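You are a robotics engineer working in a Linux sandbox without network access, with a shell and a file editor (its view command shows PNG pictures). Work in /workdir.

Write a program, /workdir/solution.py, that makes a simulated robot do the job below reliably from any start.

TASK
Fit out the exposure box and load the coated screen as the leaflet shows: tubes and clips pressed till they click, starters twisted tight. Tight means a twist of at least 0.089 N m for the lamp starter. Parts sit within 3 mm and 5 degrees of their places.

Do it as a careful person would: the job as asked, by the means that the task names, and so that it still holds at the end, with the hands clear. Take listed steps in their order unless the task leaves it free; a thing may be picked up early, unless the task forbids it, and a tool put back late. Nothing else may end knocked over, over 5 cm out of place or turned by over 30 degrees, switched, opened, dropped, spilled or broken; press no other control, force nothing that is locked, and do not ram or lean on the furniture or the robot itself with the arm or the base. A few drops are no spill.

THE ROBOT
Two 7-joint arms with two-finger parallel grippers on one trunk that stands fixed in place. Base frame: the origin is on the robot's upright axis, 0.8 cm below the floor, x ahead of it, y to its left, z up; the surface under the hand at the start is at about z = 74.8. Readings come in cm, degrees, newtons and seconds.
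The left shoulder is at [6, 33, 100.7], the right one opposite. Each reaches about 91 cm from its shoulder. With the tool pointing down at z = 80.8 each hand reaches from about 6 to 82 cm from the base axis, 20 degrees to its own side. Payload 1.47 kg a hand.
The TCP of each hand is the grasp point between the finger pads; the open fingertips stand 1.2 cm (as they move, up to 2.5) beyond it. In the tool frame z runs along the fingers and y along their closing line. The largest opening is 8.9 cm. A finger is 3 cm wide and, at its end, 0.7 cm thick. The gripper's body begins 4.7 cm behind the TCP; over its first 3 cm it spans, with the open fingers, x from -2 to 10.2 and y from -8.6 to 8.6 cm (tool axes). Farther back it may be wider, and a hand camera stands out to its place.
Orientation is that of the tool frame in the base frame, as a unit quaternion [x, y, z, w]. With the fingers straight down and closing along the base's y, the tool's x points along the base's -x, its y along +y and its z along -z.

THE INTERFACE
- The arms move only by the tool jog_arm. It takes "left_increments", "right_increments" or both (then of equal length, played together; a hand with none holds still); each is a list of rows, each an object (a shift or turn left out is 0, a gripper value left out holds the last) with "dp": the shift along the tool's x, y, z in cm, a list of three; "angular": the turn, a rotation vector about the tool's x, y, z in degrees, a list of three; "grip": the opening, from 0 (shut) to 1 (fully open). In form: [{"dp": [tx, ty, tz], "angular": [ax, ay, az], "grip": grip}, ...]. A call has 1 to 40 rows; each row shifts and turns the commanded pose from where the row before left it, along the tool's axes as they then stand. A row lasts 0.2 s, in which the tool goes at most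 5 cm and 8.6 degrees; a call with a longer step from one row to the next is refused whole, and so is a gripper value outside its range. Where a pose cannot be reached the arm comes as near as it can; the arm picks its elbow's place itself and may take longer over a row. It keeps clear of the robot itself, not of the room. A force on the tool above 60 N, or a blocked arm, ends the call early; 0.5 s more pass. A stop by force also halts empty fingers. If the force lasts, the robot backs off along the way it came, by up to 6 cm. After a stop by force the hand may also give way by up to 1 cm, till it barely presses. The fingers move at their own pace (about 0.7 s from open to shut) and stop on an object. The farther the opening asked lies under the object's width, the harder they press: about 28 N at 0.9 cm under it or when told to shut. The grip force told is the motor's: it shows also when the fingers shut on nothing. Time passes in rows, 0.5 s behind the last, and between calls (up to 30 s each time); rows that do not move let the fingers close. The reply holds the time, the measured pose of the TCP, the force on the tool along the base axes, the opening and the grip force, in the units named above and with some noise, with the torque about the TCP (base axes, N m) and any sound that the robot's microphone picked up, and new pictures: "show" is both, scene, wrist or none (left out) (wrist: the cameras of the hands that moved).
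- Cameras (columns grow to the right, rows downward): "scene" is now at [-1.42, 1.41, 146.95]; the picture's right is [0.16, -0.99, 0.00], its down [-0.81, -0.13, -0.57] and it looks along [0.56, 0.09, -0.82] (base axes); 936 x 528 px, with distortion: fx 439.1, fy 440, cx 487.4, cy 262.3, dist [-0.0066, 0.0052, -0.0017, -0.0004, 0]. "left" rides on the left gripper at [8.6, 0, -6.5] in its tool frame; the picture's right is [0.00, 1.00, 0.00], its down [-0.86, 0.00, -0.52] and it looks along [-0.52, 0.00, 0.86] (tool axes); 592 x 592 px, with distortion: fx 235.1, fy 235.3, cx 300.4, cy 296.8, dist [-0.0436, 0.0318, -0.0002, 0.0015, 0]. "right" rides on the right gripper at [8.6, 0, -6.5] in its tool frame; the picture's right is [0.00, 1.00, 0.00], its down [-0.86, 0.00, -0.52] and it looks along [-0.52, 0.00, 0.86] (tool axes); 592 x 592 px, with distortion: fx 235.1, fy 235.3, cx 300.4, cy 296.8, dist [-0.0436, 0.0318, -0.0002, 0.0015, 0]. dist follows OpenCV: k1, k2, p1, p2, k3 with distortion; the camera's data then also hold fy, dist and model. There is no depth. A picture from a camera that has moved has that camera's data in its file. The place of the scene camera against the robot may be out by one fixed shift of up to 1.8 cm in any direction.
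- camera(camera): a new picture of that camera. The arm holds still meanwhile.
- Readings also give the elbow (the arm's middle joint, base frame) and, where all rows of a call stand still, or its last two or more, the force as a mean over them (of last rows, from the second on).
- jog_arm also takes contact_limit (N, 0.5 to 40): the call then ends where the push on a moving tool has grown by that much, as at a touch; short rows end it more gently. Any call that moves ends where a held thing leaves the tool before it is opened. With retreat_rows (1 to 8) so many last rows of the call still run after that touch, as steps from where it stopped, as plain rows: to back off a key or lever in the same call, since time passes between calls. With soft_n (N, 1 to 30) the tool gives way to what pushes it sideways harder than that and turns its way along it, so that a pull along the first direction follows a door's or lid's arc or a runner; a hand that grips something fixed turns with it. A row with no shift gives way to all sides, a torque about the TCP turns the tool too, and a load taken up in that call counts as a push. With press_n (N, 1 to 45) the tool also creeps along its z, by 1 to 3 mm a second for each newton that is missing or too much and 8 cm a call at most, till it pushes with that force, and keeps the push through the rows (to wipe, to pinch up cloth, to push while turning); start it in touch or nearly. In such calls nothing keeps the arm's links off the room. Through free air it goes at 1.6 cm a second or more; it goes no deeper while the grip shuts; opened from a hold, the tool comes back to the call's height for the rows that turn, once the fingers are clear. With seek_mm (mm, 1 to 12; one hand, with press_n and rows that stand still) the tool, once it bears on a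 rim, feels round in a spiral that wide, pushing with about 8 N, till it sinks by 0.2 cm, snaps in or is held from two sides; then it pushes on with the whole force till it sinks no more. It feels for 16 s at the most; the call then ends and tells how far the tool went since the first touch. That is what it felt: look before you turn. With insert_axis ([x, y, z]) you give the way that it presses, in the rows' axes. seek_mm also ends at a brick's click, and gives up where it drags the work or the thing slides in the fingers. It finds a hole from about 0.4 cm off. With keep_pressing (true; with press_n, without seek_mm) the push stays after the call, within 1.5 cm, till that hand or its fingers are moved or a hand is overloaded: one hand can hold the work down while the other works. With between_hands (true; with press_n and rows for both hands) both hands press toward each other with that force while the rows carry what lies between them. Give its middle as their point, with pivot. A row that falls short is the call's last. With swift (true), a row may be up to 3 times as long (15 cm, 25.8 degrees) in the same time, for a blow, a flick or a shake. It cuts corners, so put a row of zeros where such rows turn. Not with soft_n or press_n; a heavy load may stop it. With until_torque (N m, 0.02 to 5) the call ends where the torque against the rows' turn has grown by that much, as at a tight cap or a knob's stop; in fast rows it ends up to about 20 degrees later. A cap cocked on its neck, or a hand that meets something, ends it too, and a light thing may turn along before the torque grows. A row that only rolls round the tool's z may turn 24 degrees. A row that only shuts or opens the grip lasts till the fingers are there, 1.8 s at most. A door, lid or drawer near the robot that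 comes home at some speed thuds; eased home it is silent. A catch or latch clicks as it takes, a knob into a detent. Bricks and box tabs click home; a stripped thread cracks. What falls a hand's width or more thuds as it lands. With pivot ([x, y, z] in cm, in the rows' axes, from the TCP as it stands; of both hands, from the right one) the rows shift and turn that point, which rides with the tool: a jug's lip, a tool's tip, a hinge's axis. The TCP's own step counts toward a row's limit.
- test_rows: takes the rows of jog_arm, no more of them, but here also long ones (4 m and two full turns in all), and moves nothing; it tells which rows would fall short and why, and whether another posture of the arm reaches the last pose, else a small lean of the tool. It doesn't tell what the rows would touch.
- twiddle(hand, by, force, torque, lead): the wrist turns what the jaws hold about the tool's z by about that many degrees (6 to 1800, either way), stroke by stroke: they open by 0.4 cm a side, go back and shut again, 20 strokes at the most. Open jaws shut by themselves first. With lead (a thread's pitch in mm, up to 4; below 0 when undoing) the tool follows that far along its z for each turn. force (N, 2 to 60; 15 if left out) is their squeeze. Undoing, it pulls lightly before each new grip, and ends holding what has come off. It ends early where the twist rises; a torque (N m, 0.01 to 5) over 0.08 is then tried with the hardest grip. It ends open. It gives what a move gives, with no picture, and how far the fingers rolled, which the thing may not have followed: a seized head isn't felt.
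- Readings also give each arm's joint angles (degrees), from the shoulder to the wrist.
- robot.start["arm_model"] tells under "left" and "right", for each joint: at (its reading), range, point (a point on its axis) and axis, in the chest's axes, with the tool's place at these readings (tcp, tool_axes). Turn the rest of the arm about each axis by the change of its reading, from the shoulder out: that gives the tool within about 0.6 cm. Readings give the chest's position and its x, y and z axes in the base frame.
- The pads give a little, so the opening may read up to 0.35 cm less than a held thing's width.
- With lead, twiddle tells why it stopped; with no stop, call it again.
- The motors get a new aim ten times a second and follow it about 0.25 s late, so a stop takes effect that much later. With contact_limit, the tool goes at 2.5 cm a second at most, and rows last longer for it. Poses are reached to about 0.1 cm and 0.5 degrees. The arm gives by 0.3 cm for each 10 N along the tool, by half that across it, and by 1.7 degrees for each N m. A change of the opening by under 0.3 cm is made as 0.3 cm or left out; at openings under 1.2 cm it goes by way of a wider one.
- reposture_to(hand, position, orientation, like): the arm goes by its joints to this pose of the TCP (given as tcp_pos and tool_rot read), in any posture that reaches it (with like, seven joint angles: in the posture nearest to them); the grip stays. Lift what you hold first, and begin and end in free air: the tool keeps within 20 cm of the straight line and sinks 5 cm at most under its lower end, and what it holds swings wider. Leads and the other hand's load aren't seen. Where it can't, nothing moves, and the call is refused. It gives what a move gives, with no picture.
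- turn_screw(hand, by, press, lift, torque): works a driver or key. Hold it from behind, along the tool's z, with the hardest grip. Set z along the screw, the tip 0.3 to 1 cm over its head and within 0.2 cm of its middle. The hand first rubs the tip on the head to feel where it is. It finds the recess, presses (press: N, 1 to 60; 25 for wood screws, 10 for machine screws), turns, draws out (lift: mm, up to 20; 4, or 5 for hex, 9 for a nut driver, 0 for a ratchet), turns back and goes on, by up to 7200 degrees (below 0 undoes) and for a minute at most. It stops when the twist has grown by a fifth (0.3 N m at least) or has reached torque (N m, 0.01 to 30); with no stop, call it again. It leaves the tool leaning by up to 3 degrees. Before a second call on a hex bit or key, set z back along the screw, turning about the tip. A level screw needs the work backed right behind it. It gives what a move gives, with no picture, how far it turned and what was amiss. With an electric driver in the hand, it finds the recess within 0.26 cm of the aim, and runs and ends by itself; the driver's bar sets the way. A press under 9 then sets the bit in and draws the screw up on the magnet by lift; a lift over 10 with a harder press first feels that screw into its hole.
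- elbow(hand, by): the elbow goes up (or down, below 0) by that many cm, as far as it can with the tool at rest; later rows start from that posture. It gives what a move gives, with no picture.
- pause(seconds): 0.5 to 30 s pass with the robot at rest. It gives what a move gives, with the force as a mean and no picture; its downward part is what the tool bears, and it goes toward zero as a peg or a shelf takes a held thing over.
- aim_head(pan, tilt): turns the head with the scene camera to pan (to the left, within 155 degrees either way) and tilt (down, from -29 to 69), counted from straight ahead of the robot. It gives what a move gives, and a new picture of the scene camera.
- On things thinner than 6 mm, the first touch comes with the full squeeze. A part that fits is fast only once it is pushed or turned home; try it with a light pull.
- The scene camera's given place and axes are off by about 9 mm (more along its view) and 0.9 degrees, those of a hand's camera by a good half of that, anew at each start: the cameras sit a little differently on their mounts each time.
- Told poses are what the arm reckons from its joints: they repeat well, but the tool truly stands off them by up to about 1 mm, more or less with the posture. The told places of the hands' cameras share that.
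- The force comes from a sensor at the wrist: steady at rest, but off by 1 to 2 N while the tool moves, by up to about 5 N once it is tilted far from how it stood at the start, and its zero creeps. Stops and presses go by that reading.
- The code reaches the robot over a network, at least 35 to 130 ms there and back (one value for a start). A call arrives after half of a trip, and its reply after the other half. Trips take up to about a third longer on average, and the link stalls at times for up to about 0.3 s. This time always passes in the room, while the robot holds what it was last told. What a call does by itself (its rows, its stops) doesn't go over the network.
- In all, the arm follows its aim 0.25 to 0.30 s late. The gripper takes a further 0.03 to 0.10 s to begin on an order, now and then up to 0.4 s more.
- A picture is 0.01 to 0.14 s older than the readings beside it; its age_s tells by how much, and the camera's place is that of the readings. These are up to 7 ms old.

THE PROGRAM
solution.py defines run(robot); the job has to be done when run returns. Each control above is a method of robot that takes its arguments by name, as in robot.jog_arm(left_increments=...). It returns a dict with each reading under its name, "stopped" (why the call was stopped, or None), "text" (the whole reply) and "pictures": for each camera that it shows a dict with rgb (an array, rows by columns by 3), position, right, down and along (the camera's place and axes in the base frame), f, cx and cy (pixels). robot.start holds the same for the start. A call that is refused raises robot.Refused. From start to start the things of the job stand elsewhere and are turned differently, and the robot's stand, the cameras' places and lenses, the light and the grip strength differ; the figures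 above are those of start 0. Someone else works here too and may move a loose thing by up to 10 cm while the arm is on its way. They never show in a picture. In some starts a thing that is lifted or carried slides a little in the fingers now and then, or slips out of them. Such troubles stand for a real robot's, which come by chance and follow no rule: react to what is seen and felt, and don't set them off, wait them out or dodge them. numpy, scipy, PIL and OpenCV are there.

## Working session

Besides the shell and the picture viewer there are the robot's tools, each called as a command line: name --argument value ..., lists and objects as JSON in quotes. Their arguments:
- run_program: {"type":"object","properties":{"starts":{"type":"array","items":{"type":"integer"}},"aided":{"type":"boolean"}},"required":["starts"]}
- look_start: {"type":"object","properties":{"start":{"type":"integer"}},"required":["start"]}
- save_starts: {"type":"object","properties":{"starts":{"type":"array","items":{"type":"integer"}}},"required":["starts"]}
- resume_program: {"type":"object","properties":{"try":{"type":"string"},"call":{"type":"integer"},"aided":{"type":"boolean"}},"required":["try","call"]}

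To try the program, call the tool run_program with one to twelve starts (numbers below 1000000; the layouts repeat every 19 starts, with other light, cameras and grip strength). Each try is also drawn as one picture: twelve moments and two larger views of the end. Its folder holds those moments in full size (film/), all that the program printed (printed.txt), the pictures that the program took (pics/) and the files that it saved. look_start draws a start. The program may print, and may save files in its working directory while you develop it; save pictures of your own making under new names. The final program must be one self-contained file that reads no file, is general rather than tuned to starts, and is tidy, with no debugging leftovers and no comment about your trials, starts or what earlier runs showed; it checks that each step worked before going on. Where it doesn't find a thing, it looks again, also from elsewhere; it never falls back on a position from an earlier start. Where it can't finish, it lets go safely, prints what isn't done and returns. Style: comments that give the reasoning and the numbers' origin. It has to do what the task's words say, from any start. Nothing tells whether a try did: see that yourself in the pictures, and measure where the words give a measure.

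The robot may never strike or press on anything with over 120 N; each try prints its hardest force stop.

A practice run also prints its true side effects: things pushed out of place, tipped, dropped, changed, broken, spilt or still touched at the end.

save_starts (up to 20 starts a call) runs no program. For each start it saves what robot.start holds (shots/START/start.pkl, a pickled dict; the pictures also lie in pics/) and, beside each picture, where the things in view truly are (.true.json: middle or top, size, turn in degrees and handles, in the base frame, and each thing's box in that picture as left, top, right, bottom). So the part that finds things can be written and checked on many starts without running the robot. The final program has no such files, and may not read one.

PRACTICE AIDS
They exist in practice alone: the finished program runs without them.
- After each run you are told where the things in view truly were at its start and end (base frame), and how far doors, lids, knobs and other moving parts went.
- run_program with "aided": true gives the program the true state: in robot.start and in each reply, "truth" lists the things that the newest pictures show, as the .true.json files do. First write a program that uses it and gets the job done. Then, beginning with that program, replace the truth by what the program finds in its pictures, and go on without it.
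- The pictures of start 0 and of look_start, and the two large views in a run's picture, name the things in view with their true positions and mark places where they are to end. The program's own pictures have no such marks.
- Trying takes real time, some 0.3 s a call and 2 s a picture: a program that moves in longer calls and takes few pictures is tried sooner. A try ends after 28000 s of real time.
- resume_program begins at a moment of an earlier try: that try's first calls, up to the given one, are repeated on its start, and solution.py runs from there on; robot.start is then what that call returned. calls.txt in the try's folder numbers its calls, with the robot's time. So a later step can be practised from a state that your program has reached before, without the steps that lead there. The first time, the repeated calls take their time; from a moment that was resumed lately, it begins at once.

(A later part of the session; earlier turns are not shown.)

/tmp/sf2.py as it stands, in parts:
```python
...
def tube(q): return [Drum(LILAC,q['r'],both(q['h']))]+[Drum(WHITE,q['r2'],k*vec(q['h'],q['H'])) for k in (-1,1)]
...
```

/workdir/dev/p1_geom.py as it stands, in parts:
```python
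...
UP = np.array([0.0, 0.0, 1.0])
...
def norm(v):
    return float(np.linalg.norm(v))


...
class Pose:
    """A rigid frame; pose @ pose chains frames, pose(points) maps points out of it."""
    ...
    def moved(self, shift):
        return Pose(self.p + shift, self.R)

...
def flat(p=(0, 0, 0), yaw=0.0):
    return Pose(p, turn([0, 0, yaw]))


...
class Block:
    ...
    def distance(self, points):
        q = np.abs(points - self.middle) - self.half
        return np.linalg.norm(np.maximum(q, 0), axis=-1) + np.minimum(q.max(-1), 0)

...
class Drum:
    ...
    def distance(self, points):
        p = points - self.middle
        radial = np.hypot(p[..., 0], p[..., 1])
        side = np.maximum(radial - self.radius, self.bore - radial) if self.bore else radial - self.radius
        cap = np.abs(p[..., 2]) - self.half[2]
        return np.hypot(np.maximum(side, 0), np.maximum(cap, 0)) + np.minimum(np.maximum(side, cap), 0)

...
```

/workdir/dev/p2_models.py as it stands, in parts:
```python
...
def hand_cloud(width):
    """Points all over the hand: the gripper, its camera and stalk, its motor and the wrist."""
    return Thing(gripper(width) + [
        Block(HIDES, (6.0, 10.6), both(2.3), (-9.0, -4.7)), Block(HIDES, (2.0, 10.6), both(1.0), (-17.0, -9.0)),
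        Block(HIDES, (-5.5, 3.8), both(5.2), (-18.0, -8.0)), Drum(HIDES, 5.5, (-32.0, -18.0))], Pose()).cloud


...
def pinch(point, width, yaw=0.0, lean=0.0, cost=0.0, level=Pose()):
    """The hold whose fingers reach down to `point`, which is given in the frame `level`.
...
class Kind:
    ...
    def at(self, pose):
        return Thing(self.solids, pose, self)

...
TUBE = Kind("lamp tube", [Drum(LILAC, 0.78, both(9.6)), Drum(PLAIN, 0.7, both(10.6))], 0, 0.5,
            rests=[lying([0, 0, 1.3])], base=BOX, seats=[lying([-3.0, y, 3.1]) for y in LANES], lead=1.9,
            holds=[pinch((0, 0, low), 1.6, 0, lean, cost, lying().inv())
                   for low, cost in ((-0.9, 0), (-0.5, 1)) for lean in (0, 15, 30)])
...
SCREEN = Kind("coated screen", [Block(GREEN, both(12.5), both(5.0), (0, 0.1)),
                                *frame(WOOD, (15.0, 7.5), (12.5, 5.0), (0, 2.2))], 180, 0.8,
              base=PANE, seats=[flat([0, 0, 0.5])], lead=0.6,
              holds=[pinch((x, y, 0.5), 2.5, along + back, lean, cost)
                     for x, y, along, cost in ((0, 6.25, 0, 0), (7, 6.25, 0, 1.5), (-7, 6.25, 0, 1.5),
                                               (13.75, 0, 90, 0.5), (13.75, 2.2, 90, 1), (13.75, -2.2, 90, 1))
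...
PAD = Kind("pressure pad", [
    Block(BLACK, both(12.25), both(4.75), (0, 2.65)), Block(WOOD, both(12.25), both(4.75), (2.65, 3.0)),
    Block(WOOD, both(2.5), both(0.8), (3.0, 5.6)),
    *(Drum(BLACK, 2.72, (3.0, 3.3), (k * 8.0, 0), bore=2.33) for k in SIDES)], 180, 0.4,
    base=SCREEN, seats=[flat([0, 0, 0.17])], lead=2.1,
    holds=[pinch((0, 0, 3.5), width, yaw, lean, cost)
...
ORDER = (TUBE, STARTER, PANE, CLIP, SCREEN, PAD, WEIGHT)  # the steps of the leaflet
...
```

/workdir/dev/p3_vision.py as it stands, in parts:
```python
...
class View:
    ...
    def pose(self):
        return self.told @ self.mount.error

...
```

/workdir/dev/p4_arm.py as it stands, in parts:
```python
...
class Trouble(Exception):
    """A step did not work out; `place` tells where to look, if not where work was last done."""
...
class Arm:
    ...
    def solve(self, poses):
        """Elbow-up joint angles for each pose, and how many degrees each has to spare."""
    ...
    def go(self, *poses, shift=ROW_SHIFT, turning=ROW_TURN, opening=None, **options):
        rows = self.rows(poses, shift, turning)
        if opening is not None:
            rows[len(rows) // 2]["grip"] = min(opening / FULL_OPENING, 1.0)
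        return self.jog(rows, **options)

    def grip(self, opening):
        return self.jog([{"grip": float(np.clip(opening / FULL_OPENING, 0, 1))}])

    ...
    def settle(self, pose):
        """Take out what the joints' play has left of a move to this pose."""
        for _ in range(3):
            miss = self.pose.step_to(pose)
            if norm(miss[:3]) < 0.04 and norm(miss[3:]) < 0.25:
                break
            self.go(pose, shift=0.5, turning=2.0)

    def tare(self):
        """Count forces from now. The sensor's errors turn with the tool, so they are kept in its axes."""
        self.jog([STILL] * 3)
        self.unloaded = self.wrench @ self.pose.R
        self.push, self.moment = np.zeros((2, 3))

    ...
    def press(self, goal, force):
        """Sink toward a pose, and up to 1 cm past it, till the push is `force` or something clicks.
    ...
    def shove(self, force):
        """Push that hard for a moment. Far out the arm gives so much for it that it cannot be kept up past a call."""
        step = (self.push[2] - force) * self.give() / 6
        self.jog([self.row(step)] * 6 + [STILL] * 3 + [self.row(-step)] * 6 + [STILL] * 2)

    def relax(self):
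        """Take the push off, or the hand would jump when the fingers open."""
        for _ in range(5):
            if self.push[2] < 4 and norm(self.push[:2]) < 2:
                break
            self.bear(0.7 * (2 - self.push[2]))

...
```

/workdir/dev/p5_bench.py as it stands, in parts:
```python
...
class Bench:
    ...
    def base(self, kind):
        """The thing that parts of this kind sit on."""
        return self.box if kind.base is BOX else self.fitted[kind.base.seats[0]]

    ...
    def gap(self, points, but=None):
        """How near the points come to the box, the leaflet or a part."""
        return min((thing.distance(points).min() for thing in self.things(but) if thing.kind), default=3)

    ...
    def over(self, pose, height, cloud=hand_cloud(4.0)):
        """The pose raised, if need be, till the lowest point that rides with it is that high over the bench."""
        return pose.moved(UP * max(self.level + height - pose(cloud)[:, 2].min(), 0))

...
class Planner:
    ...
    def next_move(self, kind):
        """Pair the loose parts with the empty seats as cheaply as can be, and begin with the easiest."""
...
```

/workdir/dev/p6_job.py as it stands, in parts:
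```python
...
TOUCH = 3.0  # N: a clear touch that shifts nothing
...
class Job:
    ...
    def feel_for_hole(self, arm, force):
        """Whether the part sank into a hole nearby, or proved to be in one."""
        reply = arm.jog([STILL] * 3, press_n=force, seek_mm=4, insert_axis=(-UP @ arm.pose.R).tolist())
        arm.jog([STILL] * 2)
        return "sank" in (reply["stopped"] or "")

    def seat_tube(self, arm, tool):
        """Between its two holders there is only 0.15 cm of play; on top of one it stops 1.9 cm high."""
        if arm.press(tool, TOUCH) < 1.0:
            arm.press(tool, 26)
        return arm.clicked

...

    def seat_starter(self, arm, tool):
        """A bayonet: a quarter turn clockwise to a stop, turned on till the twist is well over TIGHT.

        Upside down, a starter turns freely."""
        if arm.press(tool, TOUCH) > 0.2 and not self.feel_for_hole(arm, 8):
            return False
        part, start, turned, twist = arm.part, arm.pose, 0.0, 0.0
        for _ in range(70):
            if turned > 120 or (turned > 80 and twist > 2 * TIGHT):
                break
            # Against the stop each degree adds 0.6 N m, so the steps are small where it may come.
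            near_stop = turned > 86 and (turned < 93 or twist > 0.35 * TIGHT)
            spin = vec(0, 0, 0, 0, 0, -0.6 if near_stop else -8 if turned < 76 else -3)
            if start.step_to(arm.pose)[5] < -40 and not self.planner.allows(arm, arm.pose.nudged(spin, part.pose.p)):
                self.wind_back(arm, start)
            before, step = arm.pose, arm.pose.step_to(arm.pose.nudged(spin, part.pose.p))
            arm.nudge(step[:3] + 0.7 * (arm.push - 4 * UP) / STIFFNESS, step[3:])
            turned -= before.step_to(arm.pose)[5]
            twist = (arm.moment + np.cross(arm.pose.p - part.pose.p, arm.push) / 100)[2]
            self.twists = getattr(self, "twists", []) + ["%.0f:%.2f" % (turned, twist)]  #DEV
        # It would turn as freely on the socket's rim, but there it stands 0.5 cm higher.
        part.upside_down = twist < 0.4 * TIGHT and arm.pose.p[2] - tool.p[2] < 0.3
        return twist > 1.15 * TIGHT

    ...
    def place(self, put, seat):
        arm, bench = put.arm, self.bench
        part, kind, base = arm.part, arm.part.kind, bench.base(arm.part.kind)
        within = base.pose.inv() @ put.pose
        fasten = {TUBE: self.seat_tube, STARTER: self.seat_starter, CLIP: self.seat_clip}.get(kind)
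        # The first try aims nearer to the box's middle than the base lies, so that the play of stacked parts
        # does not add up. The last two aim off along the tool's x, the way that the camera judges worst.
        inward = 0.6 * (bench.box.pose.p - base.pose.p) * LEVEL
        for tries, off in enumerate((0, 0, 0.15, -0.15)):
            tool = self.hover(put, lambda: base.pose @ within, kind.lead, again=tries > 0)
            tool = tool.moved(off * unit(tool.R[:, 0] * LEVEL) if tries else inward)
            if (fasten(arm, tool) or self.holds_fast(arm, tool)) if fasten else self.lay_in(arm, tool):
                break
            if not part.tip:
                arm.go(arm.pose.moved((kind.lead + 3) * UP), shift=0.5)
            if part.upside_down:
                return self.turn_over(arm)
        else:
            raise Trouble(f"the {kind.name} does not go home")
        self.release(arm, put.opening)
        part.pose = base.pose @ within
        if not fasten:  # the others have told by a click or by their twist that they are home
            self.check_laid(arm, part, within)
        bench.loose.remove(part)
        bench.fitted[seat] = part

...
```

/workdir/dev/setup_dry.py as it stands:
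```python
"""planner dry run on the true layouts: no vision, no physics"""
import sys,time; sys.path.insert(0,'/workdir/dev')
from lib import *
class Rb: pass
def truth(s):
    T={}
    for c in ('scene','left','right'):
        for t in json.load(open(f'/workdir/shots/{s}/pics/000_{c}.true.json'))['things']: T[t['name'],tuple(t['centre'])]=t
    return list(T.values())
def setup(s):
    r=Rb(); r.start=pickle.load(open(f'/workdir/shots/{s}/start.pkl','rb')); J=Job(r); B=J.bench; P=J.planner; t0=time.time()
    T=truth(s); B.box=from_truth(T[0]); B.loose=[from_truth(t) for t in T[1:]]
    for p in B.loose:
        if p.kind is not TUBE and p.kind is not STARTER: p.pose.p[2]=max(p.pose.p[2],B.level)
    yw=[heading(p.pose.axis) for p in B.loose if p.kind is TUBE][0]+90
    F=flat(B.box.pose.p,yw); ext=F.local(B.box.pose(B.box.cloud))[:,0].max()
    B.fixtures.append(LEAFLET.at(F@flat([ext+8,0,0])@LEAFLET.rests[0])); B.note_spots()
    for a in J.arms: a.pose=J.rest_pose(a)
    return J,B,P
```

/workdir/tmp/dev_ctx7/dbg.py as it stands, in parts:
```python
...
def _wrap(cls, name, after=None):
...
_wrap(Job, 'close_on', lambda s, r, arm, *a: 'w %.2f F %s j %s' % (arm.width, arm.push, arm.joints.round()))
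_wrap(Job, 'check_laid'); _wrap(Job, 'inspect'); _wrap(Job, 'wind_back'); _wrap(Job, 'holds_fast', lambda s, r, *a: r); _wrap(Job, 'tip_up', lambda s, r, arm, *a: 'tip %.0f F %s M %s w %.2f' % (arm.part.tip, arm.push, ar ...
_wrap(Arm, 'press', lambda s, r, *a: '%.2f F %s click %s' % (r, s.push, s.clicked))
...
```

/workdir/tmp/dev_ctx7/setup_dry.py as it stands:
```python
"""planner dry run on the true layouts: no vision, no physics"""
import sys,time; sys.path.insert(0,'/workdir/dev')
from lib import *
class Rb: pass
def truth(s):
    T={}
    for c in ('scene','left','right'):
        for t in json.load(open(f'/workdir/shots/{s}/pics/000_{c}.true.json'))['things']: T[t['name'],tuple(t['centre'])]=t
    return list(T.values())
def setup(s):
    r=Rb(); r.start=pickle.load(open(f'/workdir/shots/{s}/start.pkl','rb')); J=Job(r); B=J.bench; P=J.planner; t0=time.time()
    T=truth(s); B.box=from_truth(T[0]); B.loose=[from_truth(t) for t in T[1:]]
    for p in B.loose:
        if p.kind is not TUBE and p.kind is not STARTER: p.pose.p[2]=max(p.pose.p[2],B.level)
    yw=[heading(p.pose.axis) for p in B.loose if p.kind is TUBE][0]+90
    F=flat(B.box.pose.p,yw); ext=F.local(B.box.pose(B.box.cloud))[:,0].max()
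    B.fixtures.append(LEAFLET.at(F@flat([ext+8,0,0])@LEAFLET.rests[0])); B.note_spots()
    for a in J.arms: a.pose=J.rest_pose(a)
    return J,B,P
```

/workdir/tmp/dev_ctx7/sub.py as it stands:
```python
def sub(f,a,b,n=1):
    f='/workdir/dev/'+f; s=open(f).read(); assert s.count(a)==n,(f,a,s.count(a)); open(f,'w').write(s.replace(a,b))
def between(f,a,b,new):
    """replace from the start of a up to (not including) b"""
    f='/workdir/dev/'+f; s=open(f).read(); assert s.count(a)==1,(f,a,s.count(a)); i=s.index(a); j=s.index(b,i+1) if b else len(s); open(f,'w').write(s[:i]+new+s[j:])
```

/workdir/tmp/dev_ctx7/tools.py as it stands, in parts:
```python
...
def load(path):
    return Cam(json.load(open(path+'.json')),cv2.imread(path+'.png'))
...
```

```bash
cd /workdir; export OMP_NUM_THREADS=1 OPENBLAS_NUM_THREADS=1; cat > /tmp/e3.py <<'E'
import sys; sys.path.insert(0,'/workdir/dev')
from sub import *
between('p6_job.py','    def seat_tube(self','    def seat_starter(self','''    def push_home(self, arm, tool):
        """A push fit may need up to 42 N. It gets what it needs in stages, all under the robot's stop at 60."""
        arm.press(tool, 16)
        for force in (26, 35, 44, 52):
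            if not arm.clicked and arm.push[2] > 8:
                arm.shove(force)
        return arm.clicked

    def seat_tube(self, arm, tool):
        """Between its two holders there is only 0.15 cm of play; on top of one it stops 1.9 cm high."""
        return arm.press(tool, TOUCH) < 1.0 and arm.press(tool, 2 * TOUCH) < 0.4

    def click_in(self, arm, tube):
        """Press a tube home from above with the shut fingertips; between the pads it would slide at 28 N."""
        clear, top = arm.pose, tube.pose(tube.cloud)[:, 2].max() - self.bench.level
        tool = self.bench.over(tube.pose @ arm.hold.tool, top, hand_cloud(0.0))
        arm.grip(0)
        arm.settle(tool.moved(0.5 * UP))
        arm.tare()
        self.push_home(arm, tool)
        arm.relax()
        arm.go(clear, shift=1.0)
        if not arm.clicked:
            raise Trouble("the tube does not click")

    def seat_clip(self, arm, tool):
        """Its hole is tight; on top of the stud it stops 1 cm high."""
        if arm.press(tool, TOUCH) > 0.6 and not arm.clicked:
            self.feel_for_hole(arm, 12)
        return arm.pose.p[2] - tool.p[2] < 0.85 and self.push_home(arm, tool)

''')
sub('p6_job.py','''        if not fasten:  # the others have told by a click or by their twist that they are home
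''','''        if kind is TUBE and not arm.clicked:
            self.click_in(arm, part)
        if not fasten:  # the others have told by a click or by their twist that they are home
''')
sub('dbg.py',"_wrap(Job, 'check_laid');","_wrap(Job, 'push_home', lambda s, r, arm, tool: '%s off %s F %s' % (r, arm.pose.p - tool.p, arm.push)); _wrap(Job, 'click_in'); _wrap(Job, 'check_laid');")
E
python3 /tmp/e3.py
cat > dev/moved.py <<'E'
import sys,glob,pickle,numpy as np,os
for d in sorted(glob.glob('/workdir/data/0*_start*')):
    if not os.path.exists(d+'/fits.pkl'): continue
    F=pickle.load(open(d+'/fits.pkl','rb')); seen=set()
    for f in F:
        if f['who'] not in('attempt','locate') or len(f['views'])!=1 or f['n'] in seen: continue
        seen.add(f['n'])
        k,p,R=f['thing']; C=[np.array(t['centre']) for t in f['truth'] if t['name']==k]
        others=[o[1] for o in f['others'] if o[0]==k]
        C=[c for c in C if all(np.linalg.norm((c-o)[:2])>0.8 for o in others)]
        if not C: continue
        c=min(C,key=lambda c:np.linalg.norm((c-p)[:2]))
        if np.linalg.norm((c-p)[:2])>1.5: print(d[-11:],f['n'],k,p[:2].round(1),(c-p)[:2].round(1),'%.1f'%np.linalg.norm((c-p)[:2]))
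E
python3 dev/moved.py; grep -c "" /dev/null; grep -h "TROUBLE.*not where" data/*/log.txt | sed 's/.*TROUBLE//' | sort | uniq -c; ls data | grep -c start
```

```text
/024_start0 591 acrylic pane [35.4 63.1] [-0.9 -2.9] 3.1
024_start20 275 lamp starter [ 47.1 -11.6] [ 7.1 -6.1] 9.3
024_start25 307 lamp starter [ 56.5 -10.9] [-10.3  10.6] 14.7
025_start23 435 pane clip [ 57.8 -42.8] [6.9 6. ] 9.1
025_start25 158 lamp starter [56.  -2.3] [-5.3 -5.7] 7.8
025_start28 525 lamp starter [ 50.6 -10.3] [6.5 6.6] 9.2
025_start29 380 lamp starter [26.8 36.9] [18.8 19.5] 27.1
026_start39 227 lamp starter [48.9 -2.8] [ 5.5 -3.1] 6.3
026_start40 751 coated screen [86.4 62.2] [0.7 1.9] 2.0
026_start40 754 coated screen [86.5 61.7] [0.6 2.4] 2.4
026_start40 768 coated screen [86.4 61.6] [0.7 2.5] 2.6
026_start40 771 coated screen [86.5 61.6] [0.6 2.5] 2.5
026_start40 785 coated screen [86.5 61.6] [0.7 2.6] 2.7
026_start40 788 coated screen [86.5 61.6] [0.7 2.6] 2.6
026_start40 803 coated screen [86.5 61.6] [0.7 2.6] 2.7
026_start40 806 coated screen [86.6 61.6] [0.6 2.6] 2.6
026_start40 821 coated screen [86.4 62. ] [0.9 2.2] 2.4
026_start40 824 coated screen [86.6 62.3] [0.7 1.9] 2.1
026_start41 644 pane clip [ 49. -33.] [-4.4 -3.3] 5.6
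026_start44 77 lamp tube [ 48.7 -13.1] [0.7 2.9] 3.0
032_start48 1045 pane clip [ 71.7 -31.6] [-5.   2.6] 5.6
032_start53 394 lamp starter [ 55.2 -18.5] [-4.1 -6.3] 7.6
032_start59 292 lamp starter [55.6 -6.1] [2.3 1.2] 2.6
035_start46 228 lamp starter [ 52.2 -17.9] [ 5.7 -3.9] 6.9
035_start48 39 lamp tube [50.5 -9.9] [ 0.4 -4. ] 4.0
035_start50 599 pressure pad [ 66.5 -39.1] [ 8.1 -3.2] 8.7
035_start51 411 lamp starter [ 43.7 -24.3] [ 7.7 -1. ] 7.8
035_start52 215 lamp starter [59.4  4. ] [-4.5 -6.1] 7.6
036_start64 232 lamp starter [ 55.5 -16. ] [-0.7 -5.2] 5.2
036_start66 716 pressure pad [81.8 -3.2] [ 7.8 -0.9] 7.9
0
      2  the acrylic pane is not where it was
     56  the box is not where it was
     14  the lamp starter is not where it was
      7  the pane clip is not where it was
      2  the pressure pad is not where it was
      3  the steel weight is not where it was
60
```

```bash
cd /workdir; export OMP_NUM_THREADS=1 OPENBLAS_NUM_THREADS=1; cat > dev/mc.py <<'E'
"""mc.py KIND n layouts... : move a part of that kind by 8 cm in n directions; is there a plan?"""
import sys; sys.path.insert(0,'/workdir/dev')
from setup_dry import *
kind=eval(sys.argv[1]); N=int(sys.argv[2]); rng=np.random.default_rng(0); tot=bad=0
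for s in map(int,sys.argv[3:]):
    J,B,P=setup(s)
    for k in ORDER[:ORDER.index(kind)]:
        B.loose=[p for p in B.loose if p.kind is not k]
        for x in k.seats: B.fitted[x]=k.at(B.base(k).pose@x)
    parts=[p for p in B.loose if p.kind is kind]; rest=[p for p in B.loose if p.kind is not kind]; out=[]
    for n in range(N):
        p=parts[rng.integers(len(parts))]; q=kind.at(p.pose.moved(flat(yaw=360*n/N)([8,0,0])))
        B.loose=rest+[q]
        if B.gap(q.pose(q.cloud),q)<0.3: out.append('-'); continue
        tot+=1
        try: m=P.next_move(kind); out.append('%.0f'%m.cost)
        except Trouble: bad+=1; out.append('X%.0f'%min(norm((q.pose.p-a.shoulder)[:2]) for a in J.arms))
    print(s,' '.join(out),flush=True)
print(kind.name,bad,tot)
E
(timeout 560 python3 dev/mc.py PAD 8 $(seq 0 18) > /tmp/mc1.txt 2>&1 &) ; timeout 560 python3 dev/mc.py SCREEN 8 $(seq 0 18); sleep 5; cat /tmp/mc1.txt
```

```text
0 2 2 2 1 1 1 1 2
1 5 5 1 1 1 1 2 2
2 X94 X94 8 5 3 5 9 10
3 X93 11 8 4 3 4 8 X90
4 X87 8 5 2 2 2 7 -
5 X95 X94 8 5 4 4 7 11
6 11 11 9 2 1 1 2 8
7 2 2 1 1 1 1 - -
8 6 7 2 1 1 - - 2
9 2 5 2 1 1 1 1 1
10 1 2 1 1 1 1 1 1
11 2 1 1 1 1 1 - -
12 4 3 2 2 1 2 2 2
13 10 9 4 2 1 2 - 11
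14 11 14 11 5 1 1 1 6
15 - 2 1 1 1 - - -
16 1 1 1 1 1 1 1 -
17 1 1 1 1 1 1 1 -
18 12 13 6 2 1 1 2 9
coated screen 7 138
0 3 3 3 3 - 3 3 3
1 5 5 - 2 2 2 2 3
2 - - - - - - 11 12
3 - - - - - - 5 5
4 - - - - 0 0 0 4
5 3 3 3 - 3 3 3 3
6 9 7 7 - - 4 4 7
7 5 - - - - - 1 5
8 7 7 5 - 1 1 3 7
9 X89 - - - - 5 6 X85
10 7 - - - - - 5 9
11 X86 X84 9 - 3 3 5 11
12 1 - 0 0 0 0 0 0
13 9 6 - 3 3 3 3 7
14 X92 X88 7 - - - X82 X88
15 8 8 5 3 3 3 5 6
16 7 7 - 5 5 6 6 6
17 X88 X87 - - - - 6 X84
18 6 6 3 - - - 3 5
pressure pad 11 102
```

```bash
cd /workdir; export OMP_NUM_THREADS=1 OPENBLAS_NUM_THREADS=1; python3 - <<'E'
import sys; sys.path.insert(0,'/workdir/dev')
from setup_dry import *
J,B,P=setup(9); a=J.arms[1]
for lean in (0,15,30,42,52,58,64):
    h=pinch((0,0,3.5),1.6,0,lean); rs=np.arange(60,100,0.5)
    sp=a.solve([flat([6+r,-33,74],180)@h.tool for r in rs])[1]
    j=a.solve([flat([6+rs[sp>0].max(),-33,74],180)@h.tool])[0][0]
    pad=PAD.at(Pose()); pts=h.tool(hand_cloud(3.2)); far=hand_cloud(3.2)[:,2]<-1.5
    h2=pinch((-10,6.25,0.5),2.5,0,lean); p2=h2.tool(hand_cloud(4.1))
    print(lean,rs[sp>0].max(),j.round(),'pad gap %.2f floor %.2f'%(pad.distance(pts[far]).min(),pts[:,2].min()),'screen gap %.2f floor %.2f'%(SCREEN.at(Pose()).distance(p2[far]).min(),p2[far][:,2].min()))
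E
```

```text
0 71.0 [ 0. 64.  0. 46. -0. 70.  0.] pad gap 2.50 floor 3.66 screen gap 2.92 floor 4.96
15 77.5 [ 0. 67.  0. 45. -0. 54.  0.] pad gap 2.35 floor 3.66 screen gap 2.78 floor 4.80
30 83.0 [ 0. 70.  0. 46. -0. 34.  0.] pad gap 1.99 floor 3.64 screen gap 2.36 floor 4.34
42 86.5 [ 0. 74.  0. 45. -0. 19.  0.] pad gap 1.81 floor 3.62 screen gap 1.87 floor 3.78Traceback (most recent call last):
  File "<stdin>", line 7, in <module>
    return umr_maximum(a, axis, None, out, keepdims, initial, where)
ValueError: zero-size array to reduction operation maximum which has no identity
```

```bash
cd /workdir && ls && wc -l dev/p*.py && cat dev/build.sh
```

```text
__pycache__
data
dev
pics
runs
shots
solution.py
start0
tmp
  262 dev/p1_geom.py
  183 dev/p2_models.py
  291 dev/p3_vision.py
  231 dev/p4_arm.py
  393 dev/p5_bench.py
  518 dev/p6_job.py
   13 dev/pic.py
 1891 total
#!/bin/bash
# usage: build.sh [extra file]  -> solution.py
cd /workdir; cat dev/p[0-9]*_*.py $1 > solution.py; python3 -m py_compile solution.py && wc -l solution.py
```

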